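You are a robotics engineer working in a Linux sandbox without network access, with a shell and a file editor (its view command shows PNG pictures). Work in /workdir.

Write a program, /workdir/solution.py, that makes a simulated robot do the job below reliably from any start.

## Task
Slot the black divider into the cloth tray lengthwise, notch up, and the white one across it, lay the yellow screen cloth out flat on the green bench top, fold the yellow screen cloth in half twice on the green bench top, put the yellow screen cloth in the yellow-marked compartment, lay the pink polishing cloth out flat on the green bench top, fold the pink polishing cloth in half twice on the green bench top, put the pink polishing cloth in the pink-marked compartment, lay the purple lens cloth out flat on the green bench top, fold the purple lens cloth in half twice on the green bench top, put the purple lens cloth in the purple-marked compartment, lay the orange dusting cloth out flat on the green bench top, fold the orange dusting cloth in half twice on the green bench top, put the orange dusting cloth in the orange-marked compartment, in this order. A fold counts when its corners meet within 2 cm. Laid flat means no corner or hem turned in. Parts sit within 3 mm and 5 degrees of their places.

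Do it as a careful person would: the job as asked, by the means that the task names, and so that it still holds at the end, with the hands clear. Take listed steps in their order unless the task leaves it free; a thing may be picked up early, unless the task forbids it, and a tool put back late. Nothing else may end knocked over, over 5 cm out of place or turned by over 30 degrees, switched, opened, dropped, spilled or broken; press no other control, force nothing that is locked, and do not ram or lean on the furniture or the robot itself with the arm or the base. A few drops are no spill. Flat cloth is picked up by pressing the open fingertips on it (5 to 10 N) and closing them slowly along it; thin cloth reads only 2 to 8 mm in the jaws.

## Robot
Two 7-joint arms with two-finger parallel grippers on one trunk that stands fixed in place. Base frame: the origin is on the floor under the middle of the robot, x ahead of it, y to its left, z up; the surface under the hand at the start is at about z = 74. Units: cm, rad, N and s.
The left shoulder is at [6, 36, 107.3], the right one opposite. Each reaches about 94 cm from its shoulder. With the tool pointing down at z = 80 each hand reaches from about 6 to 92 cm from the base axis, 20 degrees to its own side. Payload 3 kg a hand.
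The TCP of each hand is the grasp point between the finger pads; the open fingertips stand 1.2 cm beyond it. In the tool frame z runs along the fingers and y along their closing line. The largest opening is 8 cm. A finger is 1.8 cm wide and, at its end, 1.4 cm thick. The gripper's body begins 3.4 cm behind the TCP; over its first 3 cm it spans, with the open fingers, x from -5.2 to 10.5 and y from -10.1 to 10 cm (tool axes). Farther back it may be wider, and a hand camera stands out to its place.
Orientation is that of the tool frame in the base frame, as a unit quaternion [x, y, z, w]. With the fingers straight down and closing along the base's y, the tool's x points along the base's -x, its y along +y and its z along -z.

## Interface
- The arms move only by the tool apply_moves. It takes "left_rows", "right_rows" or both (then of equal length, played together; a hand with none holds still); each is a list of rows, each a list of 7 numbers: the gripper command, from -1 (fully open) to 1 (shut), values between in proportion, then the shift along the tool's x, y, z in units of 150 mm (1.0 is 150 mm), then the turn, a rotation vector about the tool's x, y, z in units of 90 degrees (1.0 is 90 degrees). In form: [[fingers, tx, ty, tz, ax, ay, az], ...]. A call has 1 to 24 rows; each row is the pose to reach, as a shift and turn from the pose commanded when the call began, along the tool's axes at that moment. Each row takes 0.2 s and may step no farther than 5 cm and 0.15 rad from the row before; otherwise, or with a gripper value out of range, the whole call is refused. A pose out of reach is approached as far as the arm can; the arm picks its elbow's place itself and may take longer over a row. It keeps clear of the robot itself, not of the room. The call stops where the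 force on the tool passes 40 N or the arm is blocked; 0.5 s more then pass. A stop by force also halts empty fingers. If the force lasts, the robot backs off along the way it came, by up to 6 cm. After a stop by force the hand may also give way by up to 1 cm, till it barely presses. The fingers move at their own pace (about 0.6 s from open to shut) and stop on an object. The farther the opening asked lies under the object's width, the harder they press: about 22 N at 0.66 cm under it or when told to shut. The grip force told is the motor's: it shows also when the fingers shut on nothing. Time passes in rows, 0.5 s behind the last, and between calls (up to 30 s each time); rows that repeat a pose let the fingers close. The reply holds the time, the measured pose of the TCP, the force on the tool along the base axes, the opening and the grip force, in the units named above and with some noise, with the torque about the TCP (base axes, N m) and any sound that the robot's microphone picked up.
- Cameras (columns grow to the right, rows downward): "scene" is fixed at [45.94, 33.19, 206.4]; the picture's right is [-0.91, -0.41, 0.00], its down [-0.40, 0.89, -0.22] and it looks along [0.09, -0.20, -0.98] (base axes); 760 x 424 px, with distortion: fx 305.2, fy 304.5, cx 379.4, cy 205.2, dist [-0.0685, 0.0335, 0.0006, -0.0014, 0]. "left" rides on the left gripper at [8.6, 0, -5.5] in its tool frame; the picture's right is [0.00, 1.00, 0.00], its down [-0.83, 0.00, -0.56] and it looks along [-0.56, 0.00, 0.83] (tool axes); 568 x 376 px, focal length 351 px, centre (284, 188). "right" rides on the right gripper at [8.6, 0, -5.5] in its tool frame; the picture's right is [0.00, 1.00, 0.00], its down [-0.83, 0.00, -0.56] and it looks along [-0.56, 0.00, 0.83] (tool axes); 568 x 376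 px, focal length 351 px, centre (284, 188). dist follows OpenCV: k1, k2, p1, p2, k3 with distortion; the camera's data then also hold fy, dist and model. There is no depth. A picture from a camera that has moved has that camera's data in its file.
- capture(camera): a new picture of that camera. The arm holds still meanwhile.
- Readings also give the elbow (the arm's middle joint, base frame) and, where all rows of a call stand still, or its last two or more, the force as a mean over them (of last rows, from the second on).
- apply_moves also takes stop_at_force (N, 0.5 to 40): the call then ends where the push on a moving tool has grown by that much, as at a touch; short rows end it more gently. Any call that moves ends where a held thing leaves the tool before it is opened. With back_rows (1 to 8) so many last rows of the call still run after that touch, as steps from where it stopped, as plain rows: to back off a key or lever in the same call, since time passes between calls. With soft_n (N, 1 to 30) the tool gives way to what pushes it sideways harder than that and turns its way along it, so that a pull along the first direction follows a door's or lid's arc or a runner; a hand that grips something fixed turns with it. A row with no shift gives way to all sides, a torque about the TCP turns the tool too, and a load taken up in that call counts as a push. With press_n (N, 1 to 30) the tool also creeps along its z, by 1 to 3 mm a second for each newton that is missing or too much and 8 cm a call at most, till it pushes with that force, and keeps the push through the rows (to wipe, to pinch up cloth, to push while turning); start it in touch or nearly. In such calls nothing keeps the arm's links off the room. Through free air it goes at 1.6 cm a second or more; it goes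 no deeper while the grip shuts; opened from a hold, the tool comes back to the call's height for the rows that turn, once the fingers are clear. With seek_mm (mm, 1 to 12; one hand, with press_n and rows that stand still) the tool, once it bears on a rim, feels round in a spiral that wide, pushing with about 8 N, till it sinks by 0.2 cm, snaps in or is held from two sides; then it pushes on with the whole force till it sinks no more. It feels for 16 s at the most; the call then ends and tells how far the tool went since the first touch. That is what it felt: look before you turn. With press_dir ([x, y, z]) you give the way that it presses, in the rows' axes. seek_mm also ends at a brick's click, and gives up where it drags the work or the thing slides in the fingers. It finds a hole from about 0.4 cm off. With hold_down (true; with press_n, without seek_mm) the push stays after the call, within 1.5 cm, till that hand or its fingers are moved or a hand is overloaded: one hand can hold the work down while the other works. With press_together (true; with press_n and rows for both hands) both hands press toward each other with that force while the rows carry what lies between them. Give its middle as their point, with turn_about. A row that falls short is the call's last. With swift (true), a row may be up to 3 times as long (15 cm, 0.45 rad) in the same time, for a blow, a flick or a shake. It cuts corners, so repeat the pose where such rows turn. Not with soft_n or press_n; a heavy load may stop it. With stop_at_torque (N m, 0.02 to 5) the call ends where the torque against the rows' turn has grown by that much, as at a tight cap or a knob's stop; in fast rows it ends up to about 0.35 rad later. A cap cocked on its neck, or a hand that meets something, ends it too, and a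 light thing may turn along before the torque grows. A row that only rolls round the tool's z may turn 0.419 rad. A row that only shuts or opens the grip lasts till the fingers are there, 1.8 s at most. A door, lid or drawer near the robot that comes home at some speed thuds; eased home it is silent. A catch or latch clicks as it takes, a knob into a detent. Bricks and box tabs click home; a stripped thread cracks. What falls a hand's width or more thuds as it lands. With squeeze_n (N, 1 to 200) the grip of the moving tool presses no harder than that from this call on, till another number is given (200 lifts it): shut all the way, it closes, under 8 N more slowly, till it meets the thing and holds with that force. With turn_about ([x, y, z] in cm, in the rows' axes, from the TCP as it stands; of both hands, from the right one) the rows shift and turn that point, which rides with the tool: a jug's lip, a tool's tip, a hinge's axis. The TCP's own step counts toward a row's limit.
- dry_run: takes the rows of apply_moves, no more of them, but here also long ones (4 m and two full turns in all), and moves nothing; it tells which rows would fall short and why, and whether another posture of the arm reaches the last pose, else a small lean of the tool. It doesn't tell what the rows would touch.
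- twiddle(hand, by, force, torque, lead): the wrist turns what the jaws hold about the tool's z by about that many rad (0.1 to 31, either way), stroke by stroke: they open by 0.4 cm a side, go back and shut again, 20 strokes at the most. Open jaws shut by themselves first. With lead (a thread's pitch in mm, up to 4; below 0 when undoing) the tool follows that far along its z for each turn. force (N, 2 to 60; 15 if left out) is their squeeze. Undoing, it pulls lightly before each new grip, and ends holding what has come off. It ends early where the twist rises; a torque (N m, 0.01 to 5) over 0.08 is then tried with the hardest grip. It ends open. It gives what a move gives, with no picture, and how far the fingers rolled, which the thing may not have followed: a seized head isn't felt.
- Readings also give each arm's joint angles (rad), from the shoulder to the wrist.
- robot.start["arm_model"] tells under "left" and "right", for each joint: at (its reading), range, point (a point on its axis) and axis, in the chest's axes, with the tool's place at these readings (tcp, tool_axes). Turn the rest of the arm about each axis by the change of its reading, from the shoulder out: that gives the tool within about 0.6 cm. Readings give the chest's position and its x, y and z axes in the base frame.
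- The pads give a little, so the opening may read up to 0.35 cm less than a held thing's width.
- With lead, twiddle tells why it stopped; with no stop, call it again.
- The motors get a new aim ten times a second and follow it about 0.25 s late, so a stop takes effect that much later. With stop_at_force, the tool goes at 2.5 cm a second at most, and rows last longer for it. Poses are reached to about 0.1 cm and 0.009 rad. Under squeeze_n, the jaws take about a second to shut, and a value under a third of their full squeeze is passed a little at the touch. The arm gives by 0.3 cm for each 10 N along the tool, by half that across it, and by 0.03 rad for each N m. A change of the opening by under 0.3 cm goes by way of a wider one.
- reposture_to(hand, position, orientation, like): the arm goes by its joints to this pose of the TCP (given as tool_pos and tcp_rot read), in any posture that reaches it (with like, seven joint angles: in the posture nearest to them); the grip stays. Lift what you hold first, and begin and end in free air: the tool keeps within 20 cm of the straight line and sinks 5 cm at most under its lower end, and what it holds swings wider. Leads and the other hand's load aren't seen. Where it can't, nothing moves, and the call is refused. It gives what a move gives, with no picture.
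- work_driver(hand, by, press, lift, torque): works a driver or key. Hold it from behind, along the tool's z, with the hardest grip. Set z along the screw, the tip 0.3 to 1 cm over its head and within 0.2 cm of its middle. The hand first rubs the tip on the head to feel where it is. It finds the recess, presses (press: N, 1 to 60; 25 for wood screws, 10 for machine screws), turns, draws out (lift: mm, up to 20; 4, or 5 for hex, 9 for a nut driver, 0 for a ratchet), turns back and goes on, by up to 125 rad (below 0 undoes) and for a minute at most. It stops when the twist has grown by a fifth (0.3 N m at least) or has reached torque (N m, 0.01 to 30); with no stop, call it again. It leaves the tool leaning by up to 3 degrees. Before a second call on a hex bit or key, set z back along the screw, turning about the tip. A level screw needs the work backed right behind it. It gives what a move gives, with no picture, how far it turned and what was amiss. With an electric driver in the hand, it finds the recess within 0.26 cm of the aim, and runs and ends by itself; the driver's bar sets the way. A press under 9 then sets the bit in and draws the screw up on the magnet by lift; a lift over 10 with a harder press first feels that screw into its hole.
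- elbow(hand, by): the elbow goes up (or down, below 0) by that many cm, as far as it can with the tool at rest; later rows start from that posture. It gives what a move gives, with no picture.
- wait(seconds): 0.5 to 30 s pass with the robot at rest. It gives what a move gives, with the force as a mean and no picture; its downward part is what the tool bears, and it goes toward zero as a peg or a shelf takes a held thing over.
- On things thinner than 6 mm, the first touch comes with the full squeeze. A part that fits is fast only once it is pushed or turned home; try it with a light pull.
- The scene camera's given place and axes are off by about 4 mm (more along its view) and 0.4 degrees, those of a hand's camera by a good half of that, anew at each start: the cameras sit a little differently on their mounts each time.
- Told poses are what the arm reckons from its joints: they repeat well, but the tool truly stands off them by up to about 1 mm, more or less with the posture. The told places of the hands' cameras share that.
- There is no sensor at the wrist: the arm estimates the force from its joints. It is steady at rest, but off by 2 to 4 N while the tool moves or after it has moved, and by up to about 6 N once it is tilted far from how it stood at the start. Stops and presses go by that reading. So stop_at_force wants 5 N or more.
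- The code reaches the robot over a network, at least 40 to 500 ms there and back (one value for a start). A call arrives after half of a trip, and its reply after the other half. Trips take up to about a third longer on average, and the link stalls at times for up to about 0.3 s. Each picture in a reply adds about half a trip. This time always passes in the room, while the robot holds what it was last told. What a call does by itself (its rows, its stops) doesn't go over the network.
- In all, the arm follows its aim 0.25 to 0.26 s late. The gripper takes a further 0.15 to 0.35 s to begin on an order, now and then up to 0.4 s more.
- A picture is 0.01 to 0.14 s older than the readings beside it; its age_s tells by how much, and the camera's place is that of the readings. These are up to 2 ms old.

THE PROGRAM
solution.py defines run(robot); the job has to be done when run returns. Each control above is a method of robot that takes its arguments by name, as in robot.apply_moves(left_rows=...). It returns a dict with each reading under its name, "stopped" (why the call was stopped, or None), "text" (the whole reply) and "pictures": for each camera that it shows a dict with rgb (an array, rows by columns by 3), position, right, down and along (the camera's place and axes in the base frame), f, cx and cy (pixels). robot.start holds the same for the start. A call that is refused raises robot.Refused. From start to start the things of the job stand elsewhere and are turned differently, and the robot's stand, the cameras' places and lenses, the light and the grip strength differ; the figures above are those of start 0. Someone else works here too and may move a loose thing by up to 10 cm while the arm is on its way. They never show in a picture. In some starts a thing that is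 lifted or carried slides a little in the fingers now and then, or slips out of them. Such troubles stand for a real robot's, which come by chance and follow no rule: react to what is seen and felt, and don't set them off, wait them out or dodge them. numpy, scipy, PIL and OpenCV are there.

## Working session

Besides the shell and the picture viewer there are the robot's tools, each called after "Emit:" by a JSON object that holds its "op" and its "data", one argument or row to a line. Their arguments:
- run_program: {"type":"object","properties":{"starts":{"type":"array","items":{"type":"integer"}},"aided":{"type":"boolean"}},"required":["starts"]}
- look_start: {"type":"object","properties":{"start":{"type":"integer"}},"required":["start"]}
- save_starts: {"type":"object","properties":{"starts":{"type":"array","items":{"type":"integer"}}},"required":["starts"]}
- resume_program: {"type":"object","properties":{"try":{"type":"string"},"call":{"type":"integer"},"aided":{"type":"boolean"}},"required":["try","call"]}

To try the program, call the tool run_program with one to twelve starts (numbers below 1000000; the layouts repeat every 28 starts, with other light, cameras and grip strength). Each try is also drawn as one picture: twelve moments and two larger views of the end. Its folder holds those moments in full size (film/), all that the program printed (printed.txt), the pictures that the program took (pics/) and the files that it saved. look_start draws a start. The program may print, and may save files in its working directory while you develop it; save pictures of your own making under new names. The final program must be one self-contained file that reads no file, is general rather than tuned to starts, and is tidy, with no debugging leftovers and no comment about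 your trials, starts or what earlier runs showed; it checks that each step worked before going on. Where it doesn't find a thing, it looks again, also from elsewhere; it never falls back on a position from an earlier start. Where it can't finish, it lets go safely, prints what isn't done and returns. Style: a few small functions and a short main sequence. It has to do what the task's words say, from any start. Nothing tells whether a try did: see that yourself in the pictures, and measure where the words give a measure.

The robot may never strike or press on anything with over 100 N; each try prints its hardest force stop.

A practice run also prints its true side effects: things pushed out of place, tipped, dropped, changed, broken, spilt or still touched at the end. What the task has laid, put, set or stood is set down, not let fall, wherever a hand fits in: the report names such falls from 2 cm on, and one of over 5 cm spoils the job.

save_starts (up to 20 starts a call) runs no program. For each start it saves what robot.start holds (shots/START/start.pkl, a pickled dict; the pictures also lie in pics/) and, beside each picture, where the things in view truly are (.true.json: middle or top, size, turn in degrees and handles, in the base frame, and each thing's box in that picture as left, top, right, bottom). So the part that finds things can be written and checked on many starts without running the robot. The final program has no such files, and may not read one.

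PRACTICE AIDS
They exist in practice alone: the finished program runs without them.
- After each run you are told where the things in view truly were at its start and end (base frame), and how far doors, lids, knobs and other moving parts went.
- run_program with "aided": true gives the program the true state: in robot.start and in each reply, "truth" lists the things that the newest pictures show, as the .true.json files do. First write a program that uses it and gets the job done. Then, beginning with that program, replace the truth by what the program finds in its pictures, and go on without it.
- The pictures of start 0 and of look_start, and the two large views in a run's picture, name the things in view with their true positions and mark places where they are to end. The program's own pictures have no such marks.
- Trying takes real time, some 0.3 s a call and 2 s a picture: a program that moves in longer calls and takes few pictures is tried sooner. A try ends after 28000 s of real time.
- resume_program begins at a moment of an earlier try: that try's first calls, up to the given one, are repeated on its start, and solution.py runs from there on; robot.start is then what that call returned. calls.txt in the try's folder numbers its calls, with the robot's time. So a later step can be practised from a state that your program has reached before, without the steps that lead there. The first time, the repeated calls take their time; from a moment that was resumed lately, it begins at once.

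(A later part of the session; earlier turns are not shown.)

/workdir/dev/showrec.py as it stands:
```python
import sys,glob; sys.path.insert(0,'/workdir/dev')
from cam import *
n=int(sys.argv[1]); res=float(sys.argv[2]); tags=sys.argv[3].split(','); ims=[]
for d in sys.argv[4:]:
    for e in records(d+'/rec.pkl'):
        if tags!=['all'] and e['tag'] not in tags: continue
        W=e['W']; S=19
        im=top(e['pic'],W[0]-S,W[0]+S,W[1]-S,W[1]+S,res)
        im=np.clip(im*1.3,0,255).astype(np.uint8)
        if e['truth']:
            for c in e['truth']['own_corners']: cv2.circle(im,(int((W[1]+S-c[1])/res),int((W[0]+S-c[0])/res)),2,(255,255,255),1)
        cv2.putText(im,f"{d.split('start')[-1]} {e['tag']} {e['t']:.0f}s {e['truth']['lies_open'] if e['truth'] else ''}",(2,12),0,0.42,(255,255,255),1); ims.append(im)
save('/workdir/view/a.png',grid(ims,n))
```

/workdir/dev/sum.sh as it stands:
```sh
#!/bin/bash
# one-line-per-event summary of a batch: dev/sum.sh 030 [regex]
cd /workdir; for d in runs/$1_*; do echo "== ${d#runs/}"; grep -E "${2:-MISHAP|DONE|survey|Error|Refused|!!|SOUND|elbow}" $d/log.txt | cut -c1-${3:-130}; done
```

Emit:
{"op": "run_program", "data": {
  "starts": [32,38,50,57,61,68],
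  "aided": true
}}

```text
start 32: the program ran to its end; ended at 437 s after 171 calls; force stops 0; side effects: none; picture: runs/046_start32/film.png
truly, at the start (base frame, cm): black divider middle [68.6, 5.7, 76.5], turned -80.0 degrees; white divider middle [73.8, 6.6, 76.5], turned -80.0 degrees; yellow screen cloth middle [35.2, 27.4, 75.7], its own corners [[38.9, 26.5, 74.1], [34.3, 35.1, 74.1], [31.3, 21.8, 74.6], [36.6, 16.1, 74.2]], 22% lying open; green bench top top [63.0, 2.5, 74.0], turned 90.0 degrees; yellow-marked compartment top [36.3, -22.8, 74.4], turned -90.0 degrees; pink polishing cloth middle [37.8, 51.6, 75.8], its own corners [[39.9, 44.9, 74.1], [32.3, 53.0, 74.1], [33.4, 63.5, 74.1], [42.4, 48.2, 74.2]], 38% lying open; pink-marked compartment top [53.7, -22.8, 74.4], turned -90.0 degrees; purple lens cloth middle [59.2, 52.7, 75.5], its own corners [[61.9, 57.5, 74.1], [56.0, 63.1, 74.1], [49.4, 58.6, 75.8], [58.7, 49.1, 74.1]], 38% lying open; purple-marked compartment top [36.3, -39.2, 74.4], turned -90.0 degrees; orange dusting cloth middle [64.5, 19.1, 77.4], its own corners [[62.5, 12.9, 74.9], [57.1, 19.4, 74.1], [61.9, 18.4, 78.7], [74.6, 16.9, 77.0]], 23% lying open; orange-marked compartment top [53.7, -39.2, 74.4], turned -90.0 degrees; divider stand middle [71.2, 6.1, 75.0], turned -80.0 degrees; cloth tray middle [45.0, -31.0, 76.0], turned -90.0 degrees
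truly, at the end (base frame, cm): black divider middle [68.6, 6.0, 76.5], turned -80.0 degrees; white divider middle [73.8, 6.6, 76.5], turned -80.0 degrees; yellow screen cloth middle [37.2, -21.8, 75.8], its own corners [[30.7, -28.4, 75.5], [30.9, -27.7, 75.9], [30.3, -27.9, 76.6], [36.9, -18.1, 74.5]], 23% lying open; green bench top top [63.0, 2.5, 74.0], turned 90.0 degrees; yellow-marked compartment top [36.3, -22.8, 74.4], turned -90.0 degrees; pink polishing cloth middle [37.8, 51.6, 75.8], its own corners [[39.9, 44.9, 74.1], [32.3, 53.0, 74.1], [33.4, 63.5, 74.1], [42.4, 48.2, 74.2]], 38% lying open; pink-marked compartment top [53.7, -22.8, 74.4], turned -90.0 degrees; purple lens cloth middle [59.2, 52.7, 75.5], its own corners [[61.9, 57.5, 74.1], [56.0, 63.1, 74.1], [49.4, 58.6, 75.8], [58.7, 49.1, 74.1]], 38% lying open; purple-marked compartment top [36.3, -39.2, 74.4], turned -90.0 degrees; orange dusting cloth middle [84.3, 33.4, 76.1], its own corners [[79.6, 31.6, 74.1], [77.7, 32.6, 74.1], [78.4, 37.2, 74.2], [85.6, 31.7, 74.1]], 25% lying open; orange-marked compartment top [53.7, -39.2, 74.4], turned -90.0 degrees; black lead middle [56.9, -71.7, 74.3]; black test plug middle [68.4, -67.7, 74.5], turned -90.0 degrees; black test plug middle [68.4, -75.7, 74.5], turned -90.0 degrees; cloth tray middle [45.0, -31.0, 76.0], turned -90.0 degrees; red lead middle [56.9, -87.7, 74.3]

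start 38: the program ran to its end; ended at 119 s after 57 calls; force stops 1, the hardest at 40 N; side effects: cl yellow is still touched; picture: runs/046_start38/film.png
truly, at the start (base frame, cm): black divider middle [67.7, 8.5, 76.5], turned -83.0 degrees; white divider middle [72.8, 9.2, 76.5], turned -83.0 degrees; yellow screen cloth middle [35.2, 32.4, 75.7], its own corners [[38.9, 31.5, 74.1], [34.3, 40.1, 74.1], [31.3, 26.8, 74.6], [36.6, 21.1, 74.2]], 22% lying open; green bench top top [63.0, 7.5, 74.0], turned 90.0 degrees; yellow-marked compartment top [36.3, -17.8, 74.4], turned -90.0 degrees; pink polishing cloth middle [37.8, 56.6, 75.8], its own corners [[39.9, 49.9, 74.1], [32.3, 58.0, 74.1], [33.5, 68.5, 74.1], [43.0, 52.8, 74.1]], 38% lying open; pink-marked compartment top [53.7, -17.8, 74.4], turned -90.0 degrees; purple lens cloth middle [58.4, 54.9, 75.7], its own corners [[60.9, 58.4, 74.1], [54.4, 65.1, 74.1], [45.5, 55.2, 75.2], [59.2, 46.2, 74.1]], 41% lying open; purple-marked compartment top [36.3, -34.2, 74.4], turned -90.0 degrees; orange dusting cloth middle [67.4, 31.3, 76.4], its own corners [[68.2, 23.8, 75.1], [60.9, 30.4, 74.1], [58.3, 36.5, 74.8], [76.1, 33.9, 74.1]], 32% lying open; orange-marked compartment top [53.7, -34.2, 74.4], turned -90.0 degrees; divider stand middle [70.2, 8.8, 75.0], turned -83.0 degrees; cloth tray middle [45.0, -26.0, 76.0], turned -90.0 degrees
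truly, at the end (base frame, cm): black divider middle [67.7, 8.5, 76.5], turned -83.0 degrees; white divider middle [72.8, 9.2, 76.5], turned -83.0 degrees; yellow screen cloth middle [49.5, -4.4, 104.9], its own corners [[50.0, -7.7, 117.3], [43.6, -6.2, 99.3], [49.0, -3.4, 88.5], [58.1, -5.5, 100.7]], 11% lying open; green bench top top [63.0, 7.5, 74.0], turned 90.0 degrees; yellow-marked compartment top [36.3, -17.8, 74.4], turned -90.0 degrees; pink polishing cloth middle [37.8, 56.6, 75.8], its own corners [[39.9, 49.9, 74.1], [32.3, 58.0, 74.1], [33.5, 68.5, 74.1], [43.0, 52.8, 74.1]], 38% lying open; pink-marked compartment top [53.7, -17.8, 74.4], turned -90.0 degrees; purple lens cloth middle [58.4, 54.9, 75.7], its own corners [[60.9, 58.4, 74.1], [54.4, 65.1, 74.1], [45.5, 55.2, 75.2], [59.2, 46.2, 74.1]], 41% lying open; purple-marked compartment top [36.3, -34.2, 74.4], turned -90.0 degrees; orange dusting cloth middle [82.8, 36.0, 76.3], its own corners [[87.7, 37.4, 74.3], [77.3, 32.4, 74.9], [76.3, 41.2, 75.6], [80.8, 39.4, 75.8]], 21% lying open; orange-marked compartment top [53.7, -34.2, 74.4], turned -90.0 degrees
Stopped because stopped in row 2 (left hand): the arm was blocked (forearm on something outside); the commanded pose is now the measured one. Not done: the yellow cloth

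start 50: the program ran to its end; ended at 919 s after 345 calls; force stops 0; side effects: none; picture: runs/046_start50/film.png
truly, at the start (base frame, cm): black divider middle [69.1, -6.8, 76.5], turned -100.0 degrees; white divider middle [74.2, -7.7, 76.5], turned -100.0 degrees; yellow screen cloth middle [35.2, 27.4, 75.7], its own corners [[38.9, 26.5, 74.1], [34.3, 35.1, 74.1], [31.3, 21.8, 74.6], [36.6, 16.1, 74.2]], 22% lying open; green bench top top [63.0, 2.5, 74.0], turned 90.0 degrees; yellow-marked compartment top [36.3, -22.8, 74.4], turned -90.0 degrees; pink polishing cloth middle [37.8, 51.6, 75.8], its own corners [[39.9, 44.9, 74.1], [32.3, 53.0, 74.1], [33.4, 63.5, 74.1], [42.4, 48.2, 74.2]], 38% lying open; pink-marked compartment top [53.7, -22.8, 74.4], turned -90.0 degrees; purple lens cloth middle [60.9, 49.3, 75.3], its own corners [[62.4, 53.9, 74.1], [57.9, 59.3, 74.1], [47.7, 52.9, 74.8], [59.2, 43.7, 74.1]], 42% lying open; purple-marked compartment top [36.3, -39.2, 74.4], turned -90.0 degrees; orange dusting cloth middle [66.6, 24.5, 75.9], its own corners [[62.3, 18.2, 75.2], [57.8, 25.1, 74.1], [61.3, 23.1, 77.9], [78.6, 26.3, 74.1]], 26% lying open; orange-marked compartment top [53.7, -39.2, 74.4], turned -90.0 degrees; cloth tray middle [45.0, -31.0, 76.0], turned -90.0 degrees; divider stand middle [71.6, -7.3, 75.0], turned -100.0 degrees
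truly, at the end (base frame, cm): black divider middle [69.1, -6.8, 76.5], turned -100.0 degrees; white divider middle [74.2, -7.7, 76.5], turned -100.0 degrees; yellow screen cloth middle [50.5, 7.6, 74.4], its own corners [[61.0, 20.2, 75.0], [40.0, 18.8, 75.4], [38.4, -5.3, 74.2], [62.8, -2.2, 75.1]], 89% lying open; green bench top top [63.0, 2.5, 74.0], turned 90.0 degrees; yellow-marked compartment top [36.3, -22.8, 74.4], turned -90.0 degrees; pink polishing cloth middle [37.8, 51.6, 75.8], its own corners [[39.9, 44.9, 74.1], [32.3, 53.0, 74.1], [33.4, 63.5, 74.1], [42.4, 48.2, 74.2]], 38% lying open; pink-marked compartment top [53.7, -22.8, 74.4], turned -90.0 degrees; purple lens cloth middle [60.9, 49.3, 75.3], its own corners [[62.4, 53.9, 74.1], [57.9, 59.3, 74.1], [47.7, 52.9, 74.8], [59.2, 43.7, 74.1]], 42% lying open; purple-marked compartment top [36.3, -39.2, 74.4], turned -90.0 degrees; orange dusting cloth middle [82.1, 35.5, 76.0], its own corners [[79.2, 31.2, 74.2], [73.9, 29.8, 74.1], [76.1, 35.8, 77.2], [88.7, 35.0, 74.1]], 21% lying open; orange-marked compartment top [53.7, -39.2, 74.4], turned -90.0 degrees; black lead middle [56.9, -71.7, 74.3]; black test plug middle [68.4, -67.7, 74.5], turned -90.0 degrees; black test plug middle [68.4, -75.7, 74.5], turned -90.0 degrees; cloth tray middle [45.0, -31.0, 76.0], turned -90.0 degrees; red lead middle [56.9, -87.7, 74.3]
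Stopped because the cloth is not in the fingers. Not done: the yellow cloth

start 57: the program ran to its end; ended at 1109 s after 367 calls; force stops 0; side effects: none; picture: runs/046_start57/film.png
truly, at the start (base frame, cm): black divider middle [68.5, -10.6, 76.5], turned -100.0 degrees; white divider middle [73.6, -11.5, 76.5], turned -100.0 degrees; yellow screen cloth middle [35.2, 27.4, 75.7], its own corners [[38.9, 26.5, 74.1], [34.3, 35.1, 74.1], [31.3, 21.8, 74.6], [36.6, 16.1, 74.2]], 22% lying open; green bench top top [63.0, 2.5, 74.0], turned 90.0 degrees; yellow-marked compartment top [36.3, -22.8, 74.4], turned -90.0 degrees; pink polishing cloth middle [37.8, 51.6, 75.8], its own corners [[39.9, 44.9, 74.1], [32.3, 53.0, 74.1], [33.4, 63.5, 74.1], [42.4, 48.2, 74.2]], 38% lying open; pink-marked compartment top [53.7, -22.8, 74.4], turned -90.0 degrees; purple lens cloth middle [60.5, 53.3, 75.7], its own corners [[62.2, 56.0, 74.1], [56.0, 61.4, 74.3], [48.4, 55.0, 74.1], [61.6, 44.3, 74.1]], 38% lying open; purple-marked compartment top [36.3, -39.2, 74.4], turned -90.0 degrees; orange dusting cloth middle [62.9, 28.5, 75.9], its own corners [[59.0, 22.3, 74.1], [55.3, 27.8, 74.1], [54.7, 37.2, 74.4], [73.9, 32.8, 74.1]], 37% lying open; orange-marked compartment top [53.7, -39.2, 74.4], turned -90.0 degrees; cloth tray middle [45.0, -31.0, 76.0], turned -90.0 degrees; divider stand middle [71.0, -11.0, 75.0], turned -100.0 degrees; black test plug middle [68.4, -67.7, 74.5], turned -90.0 degrees
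truly, at the end (base frame, cm): black divider middle [68.5, -10.6, 76.5], turned -100.0 degrees; white divider middle [73.6, -11.5, 76.5], turned -100.0 degrees; yellow screen cloth middle [50.4, 9.5, 74.4], its own corners [[43.0, -6.6, 74.1], [56.8, 8.4, 74.2], [50.5, 27.3, 75.1], [63.1, 6.7, 75.4]], 63% lying open; green bench top top [63.0, 2.5, 74.0], turned 90.0 degrees; yellow-marked compartment top [36.3, -22.8, 74.4], turned -90.0 degrees; pink polishing cloth middle [37.8, 51.6, 75.8], its own corners [[39.9, 44.9, 74.1], [32.3, 53.0, 74.1], [33.4, 63.5, 74.1], [42.4, 48.2, 74.2]], 38% lying open; pink-marked compartment top [53.7, -22.8, 74.4], turned -90.0 degrees; purple lens cloth middle [60.5, 53.3, 75.7], its own corners [[62.2, 56.0, 74.1], [56.0, 61.4, 74.3], [48.4, 55.0, 74.1], [61.6, 44.3, 74.1]], 38% lying open; purple-marked compartment top [36.3, -39.2, 74.4], turned -90.0 degrees; orange dusting cloth middle [81.6, 36.2, 76.1], its own corners [[77.2, 34.0, 74.1], [73.4, 35.6, 74.1], [81.6, 34.9, 74.2], [85.2, 38.0, 74.1]], 20% lying open; orange-marked compartment top [53.7, -39.2, 74.4], turned -90.0 degrees; black lead middle [56.9, -71.7, 74.3]; black test plug middle [68.4, -67.7, 74.5], turned -90.0 degrees; black test plug middle [68.4, -75.7, 74.5], turned -90.0 degrees; cloth tray middle [45.0, -31.0, 76.0], turned -90.0 degrees; red lead middle [56.9, -87.7, 74.3]
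Stopped because the cloth is not in the fingers. Not done: the yellow cloth

start 61: the program ran to its end; ended at 1341 s after 464 calls; force stops 0; side effects: none; picture: runs/046_start61/film.png
truly, at the start (base frame, cm): black divider middle [69.4, -4.3, 76.5], turned -103.0 degrees; white divider middle [74.4, -5.5, 76.5], turned -103.0 degrees; yellow screen cloth middle [35.2, 27.4, 75.7], its own corners [[38.9, 26.5, 74.1], [34.3, 35.1, 74.1], [31.3, 21.8, 74.6], [36.6, 16.1, 74.2]], 22% lying open; green bench top top [63.0, 2.5, 74.0], turned 90.0 degrees; yellow-marked compartment top [36.3, -22.8, 74.4], turned -90.0 degrees; pink polishing cloth middle [37.8, 51.6, 75.8], its own corners [[39.9, 44.9, 74.1], [32.3, 53.0, 74.1], [33.4, 63.5, 74.1], [42.4, 48.2, 74.2]], 38% lying open; pink-marked compartment top [53.7, -22.8, 74.4], turned -90.0 degrees; purple lens cloth middle [52.4, 43.6, 75.6], its own corners [[55.1, 48.5, 74.1], [48.2, 53.1, 74.1], [39.7, 45.4, 75.0], [52.1, 38.1, 74.1]], 40% lying open; purple-marked compartment top [36.3, -39.2, 74.4], turned -90.0 degrees; orange dusting cloth middle [66.5, 27.7, 75.6], its own corners [[64.0, 20.5, 75.3], [59.5, 25.8, 74.1], [61.6, 40.3, 74.2], [78.2, 27.8, 74.1]], 41% lying open; orange-marked compartment top [53.7, -39.2, 74.4], turned -90.0 degrees; cloth tray middle [45.0, -31.0, 76.0], turned -90.0 degrees; divider stand middle [71.9, -4.9, 75.0], turned -103.0 degrees; black test plug middle [68.4, -67.7, 74.5], turned -90.0 degrees; black lead middle [56.9, -71.7, 74.3]
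truly, at the end (base frame, cm): black divider middle [69.4, -4.3, 76.5], turned -103.0 degrees; white divider middle [74.4, -5.5, 76.5], turned -103.0 degrees; yellow screen cloth middle [51.8, 9.1, 74.6], its own corners [[55.2, 25.5, 74.2], [57.1, 10.4, 74.7], [42.8, -5.1, 74.4], [64.3, 4.4, 74.1]], 62% lying open; green bench top top [63.0, 2.5, 74.0], turned 90.0 degrees; yellow-marked compartment top [36.3, -22.8, 74.4], turned -90.0 degrees; pink polishing cloth middle [37.8, 51.6, 75.8], its own corners [[39.9, 44.9, 74.1], [32.3, 53.0, 74.1], [33.4, 63.5, 74.1], [42.4, 48.2, 74.2]], 38% lying open; pink-marked compartment top [53.7, -22.8, 74.4], turned -90.0 degrees; purple lens cloth middle [52.4, 43.6, 75.6], its own corners [[55.1, 48.5, 74.1], [48.2, 53.1, 74.1], [39.7, 45.4, 75.0], [52.1, 38.1, 74.1]], 40% lying open; purple-marked compartment top [36.3, -39.2, 74.4], turned -90.0 degrees; orange dusting cloth middle [79.8, 34.4, 76.0], its own corners [[79.7, 29.8, 74.4], [73.9, 36.0, 74.1], [73.6, 34.2, 74.2], [83.2, 33.9, 74.1]], 21% lying open; orange-marked compartment top [53.7, -39.2, 74.4], turned -90.0 degrees; black lead middle [56.9, -71.7, 74.3]; black test plug middle [68.4, -67.7, 74.5], turned -90.0 degrees; black test plug middle [68.4, -75.7, 74.5], turned -90.0 degrees; cloth tray middle [45.0, -31.0, 76.0], turned -90.0 degrees; red lead middle [56.9, -87.7, 74.3]
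Stopped because the cloth is not in the fingers. Not done: the yellow cloth

start 68: the program ran to its end; ended at 685 s after 272 calls; force stops 0; side effects: cl yellow is still touched; picture: runs/046_start68/film.png
truly, at the start (base frame, cm): black divider middle [68.8, -0.4, 76.5], turned -89.0 degrees; white divider middle [74.0, -0.3, 76.5], turned -89.0 degrees; yellow screen cloth middle [35.2, 27.4, 75.7], its own corners [[38.9, 26.5, 74.1], [34.3, 35.1, 74.1], [31.3, 21.8, 74.6], [36.6, 16.1, 74.2]], 22% lying open; green bench top top [63.0, 2.5, 74.0], turned 90.0 degrees; yellow-marked compartment top [36.3, -22.8, 74.4], turned -90.0 degrees; pink polishing cloth middle [37.8, 51.6, 75.8], its own corners [[39.9, 44.9, 74.1], [32.3, 53.0, 74.1], [33.4, 63.5, 74.1], [42.4, 48.2, 74.2]], 38% lying open; pink-marked compartment top [53.7, -22.8, 74.4], turned -90.0 degrees; purple lens cloth middle [63.2, 50.4, 75.3], its own corners [[65.5, 53.7, 74.1], [60.1, 61.3, 74.1], [49.9, 46.6, 74.1], [62.9, 42.6, 74.1]], 43% lying open; purple-marked compartment top [36.3, -39.2, 74.4], turned -90.0 degrees; orange dusting cloth middle [66.4, 24.8, 75.4], its own corners [[63.5, 17.2, 74.4], [58.8, 23.2, 74.1], [59.0, 36.1, 74.6], [78.7, 28.7, 74.2]], 43% lying open; orange-marked compartment top [53.7, -39.2, 74.4], turned -90.0 degrees; cloth tray middle [45.0, -31.0, 76.0], turned -90.0 degrees; divider stand middle [71.4, -0.4, 75.0], turned -89.0 degrees
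truly, at the end (base frame, cm): black divider middle [68.8, -0.4, 76.5], turned -89.0 degrees; white divider middle [74.0, -0.3, 76.5], turned -89.0 degrees; yellow screen cloth middle [47.8, 1.6, 109.8], its own corners [[45.2, 2.2, 93.3], [47.9, -2.9, 104.1], [51.4, -0.7, 124.5], [48.1, 0.0, 106.0]], 11% lying open; green bench top top [63.0, 2.5, 74.0], turned 90.0 degrees; yellow-marked compartment top [36.3, -22.8, 74.4], turned -90.0 degrees; pink polishing cloth middle [37.8, 51.6, 75.8], its own corners [[39.9, 44.9, 74.1], [32.3, 53.0, 74.1], [33.4, 63.5, 74.1], [42.4, 48.2, 74.2]], 38% lying open; pink-marked compartment top [53.7, -22.8, 74.4], turned -90.0 degrees; purple lens cloth middle [63.2, 50.4, 75.3], its own corners [[65.5, 53.7, 74.1], [60.1, 61.3, 74.1], [49.9, 46.6, 74.1], [62.9, 42.6, 74.1]], 43% lying open; purple-marked compartment top [36.3, -39.2, 74.4], turned -90.0 degrees; orange dusting cloth middle [82.0, 34.8, 76.0], its own corners [[78.8, 28.9, 77.4], [75.1, 33.6, 74.1], [79.3, 36.3, 74.1], [82.2, 32.2, 74.2]], 25% lying open; orange-marked compartment top [53.7, -39.2, 74.4], turned -90.0 degrees; divider stand middle [71.4, -0.4, 75.0], turned -89.0 degrees
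Stopped because stopped in row 2 (left hand): the arm was blocked (forearm on something outside); the commanded pose is now the measured one. Not done: the yellow cloth
```

```bash
cd /workdir; bash dev/sum.sh 046 'MISHAP|DONE|survey|Error|Refused|!!|SOUND' 120; python3 dev/showrec.py 8 0.2 all runs/046_*
```

```text
== 046_start32
   !! 109.3 {'left': 0.7360221410473967, 'right': 0.27893320418579376} 
   !! 112.7 {'left': 0.6322147897307853, 'right': 0.16964019444489245} 
 survey yellow lay t 115.5 area 326 (0.55, 76.6) [ 9.2 13.1 16.2 23.1 25.3 31.4]
 survey yellow lay t 148.4 area 568 (0.92, 76.6) [23.3 24.2 24.4 24.9 33.8 34.6]
 survey yellow lay t 181.5 area 408 (0.7, 77.3) [17.3 21.4 22.  23.1 24.4 33.8]
 survey yellow lay t 267.5 area 359 (0.61, 76.2) [ 9.2 16.  24.4 25.  25.  33.9]
 survey yellow lay t 304.1 area 613 (0.98, 75.2) [23.8 24.2 24.9 25.3 34.3 35.1]
 survey yellow f1 t 340.5 area 316 (0.52, 75.2) [ 0.5  1.1 24.7 25.2 25.2 25.7]
 survey yellow f2 t 392.5 area 162 (0.28, 77.3) [0.6 1.3 1.6 4.7 5.1 5.6]
 survey yellow in t 433.6 area 162 (0.23, 78.7) [ 0.8  0.9  1.3 11.4 12.  12.1]
DONE yellow 433.6
== 046_start38
MISHAP 114.2 ('yellow',) stopped in row 7 (left hand): the force on the tool passed its limit at 40 N (the readings are 
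== 046_start50
 survey yellow lay t 199.1 area 326 (0.54, 75.8) [ 5.3 19.8 23.9 24.4 25.1 34.1]
 survey yellow lay t 245.4 area 569 (0.91, 76.4) [20.8 22.6 24.5 25.  30.3 35. ]
 survey yellow lay t 283.7 area 581 (0.93, 76.2) [21.7 23.5 24.2 24.6 31.9 34.4]
MISHAP 493.6 ('yellow',) the cloth would not open
 survey yellow lay t 644.0 area 397 (0.65, 76.2) [10.2 15.4 24.2 24.8 25.2 34.5]
 survey yellow lay t 677.5 area 561 (0.9, 76.6) [22.7 23.3 23.9 25.  32.3 34.9]
 survey yellow lay t 712.5 area 467 (0.74, 77.2) [17.3 20.9 22.6 24.5 24.8 34.2]
 survey yellow lay t 815.0 area 387 (0.64, 76.0) [12.5 14.  23.  23.9 25.1 34.8]
 survey yellow lay t 850.6 area 588 (0.96, 75.6) [22.  23.5 23.8 24.7 32.1 34.3]
 survey yellow lay t 886.0 area 570 (0.91, 76.1) [21.8 22.4 24.2 24.5 31.5 33.9]
MISHAP 913.4 ('yellow',) the cloth is not in the fingers
== 046_start57
 survey yellow lay t 160.5 area 379 (0.63, 76.8) [ 9.9 15.1 24.  24.3 24.9 33.8]
 survey yellow lay t 205.4 area 573 (0.92, 76.3) [22.6 23.6 24.  25.1 33.4 33.9]
 survey yellow lay t 244.0 area 559 (0.92, 76.6) [23.5 23.8 24.  25.  33.6 34.5]
 survey yellow lay t 354.2 area 383 (0.64, 77.0) [ 7.7 18.1 23.2 25.  25.2 34.6]
 survey yellow lay t 393.4 area 588 (0.93, 75.8) [23.4 23.4 24.2 25.3 33.  35.1]
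 survey yellow lay t 428.4 area 542 (0.87, 76.1) [20.3 22.8 23.  24.1 28.9 34.6]
 survey yellow lay t 467.9 area 533 (0.86, 76.0) [19.6 22.1 23.3 24.1 28.5 34.1]
MISHAP 532.5 ('yellow',) stopped in row 2 (left hand): the arm was blocked (forearm on something outside); the commanded
 survey yellow lay t 652.3 area 353 (0.59, 77.4) [ 6.5 17.4 23.4 23.4 23.8 33.9]
 survey yellow lay t 696.9 area 565 (0.9, 76.3) [20.9 23.5 24.3 24.5 31.2 34.5]
 survey yellow lay t 732.3 area 529 (0.84, 76.9) [19.8 23.7 24.1 24.3 32.  32.9]
 survey yellow lay t 845.2 area 375 (0.61, 76.6) [11.9 13.2 21.1 22.  24.7 32.1]
 survey yellow lay t 892.8 area 550 (0.88, 76.1) [22.1 22.5 22.9 23.8 30.6 33.8]
 survey yellow lay t 935.7 area 544 (0.88, 76.1) [22.5 22.5 22.7 23.7 31.  33.6]
 survey yellow lay t 976.9 area 541 (0.87, 75.9) [21.1 22.  22.2 23.7 29.  33.8]
 survey yellow lay t 1084.1 area 387 (0.64, 76.2) [ 7.2 20.3 20.4 24.6 25.  34.8]
MISHAP 1102.8 ('yellow',) the cloth is not in the fingers
== 046_start61
 survey yellow lay t 208.8 area 356 (0.61, 75.9) [11.3 13.9 20.2 25.1 25.1 34.4]
 survey yellow lay t 244.1 area 548 (0.91, 76.4) [22.1 23.3 24.5 25.  32.7 34.5]
 survey yellow lay t 284.0 area 550 (0.92, 76.1) [22.3 22.9 23.6 25.  32.8 33.5]
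 survey yellow lay t 390.7 area 360 (0.61, 76.7) [11.  14.1 23.2 24.2 25.1 32.5]
 survey yellow lay t 440.7 area 558 (0.92, 76.3) [23.5 23.8 24.7 25.1 33.8 34.8]
 survey yellow lay t 481.6 area 556 (0.92, 76.4) [22.  23.8 25.1 25.3 33.3 34.6]
 survey yellow lay t 518.5 area 548 (0.9, 76.2) [21.8 22.1 23.9 25.2 31.7 33.9]
MISHAP 594.6 ('yellow',) stopped in row 2 (left hand): the arm was blocked; the commanded pose is now the measured one
 survey yellow lay t 824.0 area 390 (0.66, 76.7) [12.9 14.1 21.2 23.8 25.2 32.9]
 survey yellow lay t 871.2 area 554 (0.9, 76.1) [22.1 24.1 24.4 24.7 32.3 35.1]
 survey yellow lay t 906.3 area 559 (0.91, 76.2) [21.9 24.1 24.3 24.8 32.6 34.6]
 survey yellow lay t 1018.4 area 365 (0.62, 76.2) [11.  14.4 19.6 23.6 25.1 32.6]
 survey yellow lay t 1053.2 area 558 (0.93, 75.9) [22.3 22.3 24.3 24.9 33.1 33.1]
 survey yellow lay t 1086.0 area 521 (0.87, 76.9) [20.4 22.9 24.  24.9 31.3 33.8]
 survey yellow lay t 1186.3 area 408 (0.68, 77.3) [13.5 13.9 21.5 24.8 25.  33.5]
 survey yellow lay t 1312.0 area 415 (0.71, 76.0) [11.2 15.6 21.1 24.6 24.8 33.4]
MISHAP 1334.4 ('yellow',) the cloth is not in the fingers
== 046_start68
 survey yellow lay t 198.5 area 278 (0.48, 77.2) [13.4 14.6 19.1 19.4 24.5 32.6]
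 survey yellow lay t 230.4 area 548 (0.9, 76.0) [22.4 23.3 24.3 25.1 32.1 35.1]
 survey yellow lay t 266.9 area 529 (0.88, 76.9) [22.6 22.9 23.9 25.2 33.3 33.6]
 survey yellow lay t 368.8 area 362 (0.61, 76.9) [10.2 10.6 20.7 23.9 23.9 26.2]
 survey yellow lay t 526.5 area 375 (0.63, 76.3) [ 9.4 15.5 22.7 24.5 24.8 34.8]
 survey yellow lay t 564.0 area 552 (0.89, 75.7) [22.6 22.6 24.3 24.4 32.  34.3]
 survey yellow lay t 600.2 area 550 (0.9, 75.7) [21.8 22.1 24.2 24.8 31.  34.7]
MISHAP 678.6 ('yellow',) stopped in row 2 (left hand): the arm was blocked (forearm on something outside); the commanded
```

View /workdir/view/a.png

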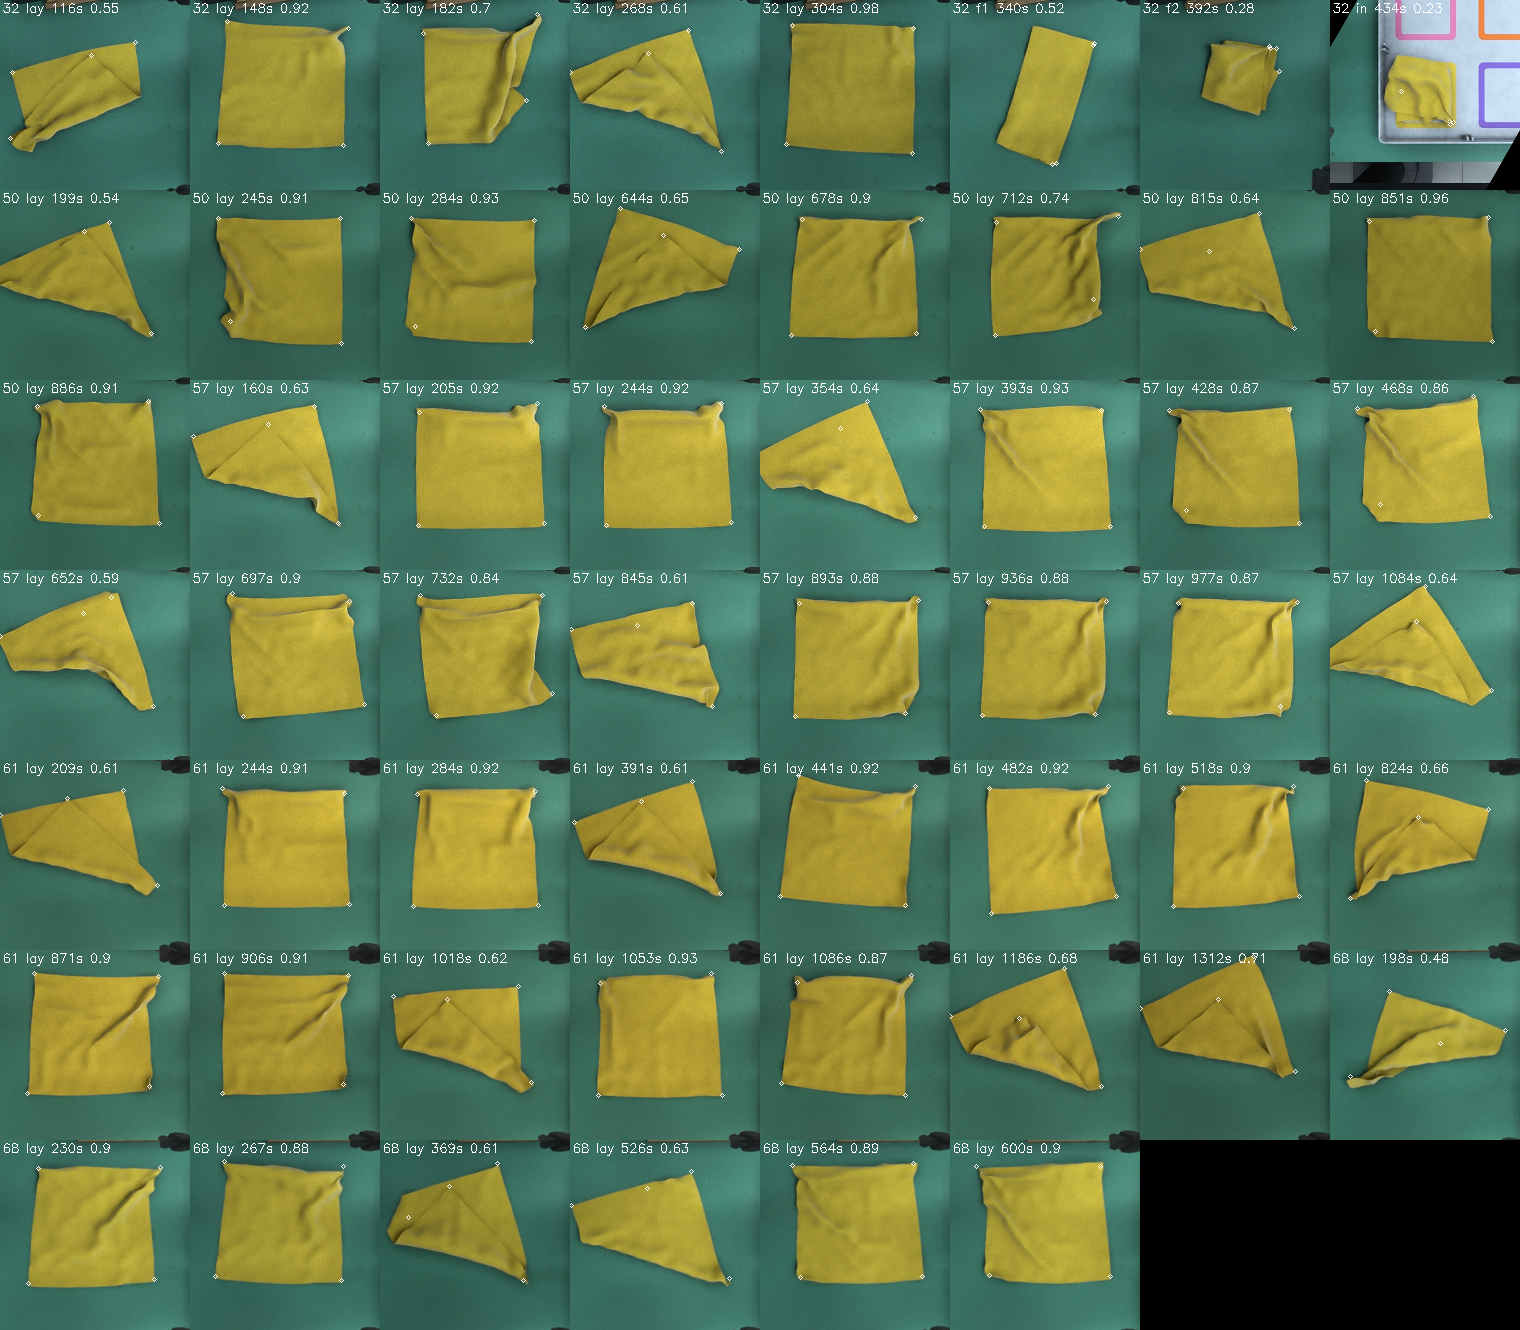

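```bash
cd /workdir && wc -l src/*.py && cat src/1_core.py
```

```text
  194 src/1_core.py
  147 src/2_vision.py
  185 src/3_tray.py
  453 src/4_cloth.py
   47 src/5_main.py
   57 src/9_dbg.py
 1083 total
"""Slot two dividers into a tray, then lay out, fold and stow four cloths.

Lengths are in cm and angles in degrees, in the robot's base frame.
"""
import re
from contextlib import suppress

import cv2
import numpy as np
from scipy.ndimage import distance_transform_edt, map_coordinates
from scipy.optimize import least_squares
from scipy.spatial.transform import Rotation

SIDE = {"left": 1, "right": -1}
OTHER = {"left": "right", "right": "left"}
SHOULDER = {"left": np.array([6.0, 36.0]), "right": np.array([6.0, -36.0])}
CAMERA_PLACE = np.array([8.6, 0.0, -5.5])
CAMERA_AXIS = np.array([-0.56, 0.0, 0.83])
BENCH_Z = 74.0
TOUCH_Z = BENCH_Z + 1.2
TRAY_FLOOR_Z = BENCH_Z + 0.4
TRAY_RIM_Z = BENCH_Z + 4.0
COLOURS = ("yellow", "pink", "purple", "orange")


class Mishap(Exception):
    """A step did not go as planned."""


# ---------------------------------------------------------------- geometry

def norm(v):
    return np.linalg.norm(v, axis=-1)


def unit(v):
    return v / np.maximum(norm(v), 1e-9)[..., None]


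def heading(v):
    return np.degrees(np.arctan2(v[1], v[0]))


def towards(angle):
    return np.array([np.cos(np.radians(angle)), np.sin(np.radians(angle))])


def wrap(angle, span=360):
    return (angle + span / 2) % span - span / 2


def turned(points, angle):
    """Points (2D or 3D) turned about the vertical."""
    size = np.shape(points)[-1]
    return points @ Rotation.from_euler("z", -angle, degrees=True).as_matrix()[:size, :size]


# ------------------------------------------------------------------ motion

def tool_axes(yaw, pitch=0.0, roll=0.0):
    """Fingers down, camera facing along yaw; pitch swings the fingers forward."""
    return Rotation.from_euler("ZYX", [yaw, -pitch, roll], degrees=True).as_matrix() * [-1, 1, -1]


def pose(xy=(None, None), z=None, yaw=None, pitch=None, roll=None, gap=None):
    """A waypoint of a hand; whatever is left out stays as it is."""
    return np.array([xy[0], xy[1], z, yaw, pitch, roll, gap], float)


def view_pose(target, distance, yaw, pitch):
    """The waypoint at which a hand's camera looks at a 3D point."""
    place = target - tool_axes(yaw, pitch) @ (CAMERA_PLACE + distance * CAMERA_AXIS)
    return pose(place, place[2], yaw, pitch, 0)


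def bearing(hand, xy):
    return heading(xy - SHOULDER[hand])


def reach(hand, xy):
    return norm(xy - SHOULDER[hand])


def easy_yaw(hand, xy, yaw, span=360):
    """The yaw, give or take whole spans, nearest the middle of the wrist's range."""
    middle = bearing(hand, xy[:2]) - 45 * SIDE[hand]
    return middle + wrap(yaw - middle, span)


class Rig:
    """The robot, moved by waypoints in the base frame."""

    def __init__(self, robot):
        self.robot = robot
        self.state = robot.start
        self.aim = {hand: self.measured(hand) for hand in SIDE}
        self.mount = {hand: np.zeros(6) for hand in SIDE}

    def place(self, hand):
        return np.array(self.state[hand + "_tool_pos"], float)

    def axes(self, hand):
        return Rotation.from_quat(self.state[hand + "_tcp_rot"]).as_matrix()

    def width(self, hand):
        return self.state[hand + "_width"]

    def holds(self, hand):
        return self.aim[hand][6] < 0.1 and self.width(hand) > 0.11

    def measured(self, hand):
        place = self.place(hand)
        yaw, dip, roll = Rotation.from_matrix(self.axes(hand) * [-1, 1, -1]).as_euler("ZYX", degrees=True)
        return pose(place, place[2], easy_yaw(hand, place, yaw), -dip, roll, self.width(hand))

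    def look(self, hand):
        return remounted(self.robot.capture(camera=hand)["pictures"][hand], self.mount[hand])

    def raise_elbows(self):
        """Bring back an elbow that has drifted to the side; the hands must be in free air."""
        for hand in SIDE:
            joints, place = self.state[hand + "_joint angles"], self.measured(hand)
            if abs(joints[2]) > 0.6 and not self.holds(hand):
                swing, twist = SIDE[hand] * np.radians([-bearing(hand, place[:2]), place[3] - bearing(hand, place[:2])])
                upright = [swing, joints[1], 0, joints[3], 0, joints[5], twist]
                before = self.state["t"]  #dbg
                with suppress(self.robot.Refused):
                    self.state = self.robot.reposture_to(hand=hand, position=place[:3].tolist(), like=[*map(float, upright)],
                                                         orientation=list(self.state[hand + "_tcp_rot"]))
                log("   elbow", before, self.state["t"] - before, hand, joints[:3], self.state[hand + "_joint angles"][:3], norm(self.place(hand) - place[:3]), self.state["stopped"])  #dbg

    def move(self, ways, pace=4.7, hold=0, smooth=False, **options):
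        """Take each hand through its waypoints, in step with the other.

        Returns whether a touch that was asked for ended the move. A knock is a Mishap;
        after a stop without force, the move goes on.
        """
        legs = max(len(way) for way in ways.values())
        paths = np.array([[self.aim[hand]] + way + [pose()] * (legs - len(way)) for hand, way in ways.items()])
        for leg in range(legs):
            paths[:, leg + 1] = np.where(np.isnan(paths[:, leg + 1]), paths[:, leg], paths[:, leg + 1])
        for _ in range(5):
            paths[:, 0, :6] = [self.measured(hand)[:6] for hand in ways]
            stopped, leg = self.follow(dict(zip(ways, paths)), row_moments(paths, pace, hold, smooth), options)
            if not stopped:
                return False
            if "force" in stopped:
                break
            paths = paths[:, leg:]
        if "force" in stopped and "stop_at_force" in options:
            return True
        raise Mishap(stopped)

    def follow(self, paths, moments, options):
        """Play the rows of some paths; returns why and on which leg they were stopped, if so."""
        for first in range(0, len(moments), 24):
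            part = moments[first:first + 24]
            tracks = {hand: np.array([np.interp(part, range(len(path)), column) for column in path.T]).T
                      for hand, path in paths.items()}
            rows = {hand + "_rows": [self.row(hand, point) for point in track] for hand, track in tracks.items()}
            self.state = self.robot.apply_moves(**rows, **options)
            trace(self, tracks, options)  #dbg
            stopped = self.state["stopped"]
            found = re.search(r"row (\d+)", stopped or "")
            last = min(int(found[1]), len(part)) - 1 if found else -1
            self.aim.update({hand: track[last] for hand, track in tracks.items()})
            if stopped:
                self.stay(*paths)
                return stopped, int(np.ceil(part[last])) - 1
        return None, None

    def stay(self, *hands):
        for hand in hands:
            self.aim[hand][:6] = self.measured(hand)[:6]

    def row(self, hand, point):
        axes = self.axes(hand)
        shift = (point[:3] - self.place(hand)) @ axes / 15
        turn = Rotation.from_matrix(axes.T @ tool_axes(*point[3:6])).as_rotvec(degrees=True) / 90
        return [float(value) for value in (np.clip(1 - point[6] / 4, -1, 1), *shift, *turn)]


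def row_moments(paths, pace, hold, smooth):
    """Where along the paths' legs the rows fall, so that no row steps too far."""
    step = np.abs(np.diff(paths, axis=1))
    turn = np.hypot(step[..., 3] + step[..., 5], step[..., 4])
    rows = np.maximum(np.maximum(norm(step[..., :3]) / pace, turn / 8).max(axis=0), 1)
    marks = np.append(0, np.cumsum(rows if smooth else np.ceil(rows)))
    share = np.linspace(0, 1, int(np.ceil(marks[-1] * (1.5 if smooth else 1))) + 1)[1:]
    if smooth:
        share = share ** 2 * (3 - 2 * share)
    return np.interp(np.append(share, [1] * hold) * marks[-1], marks, range(len(marks)))
```

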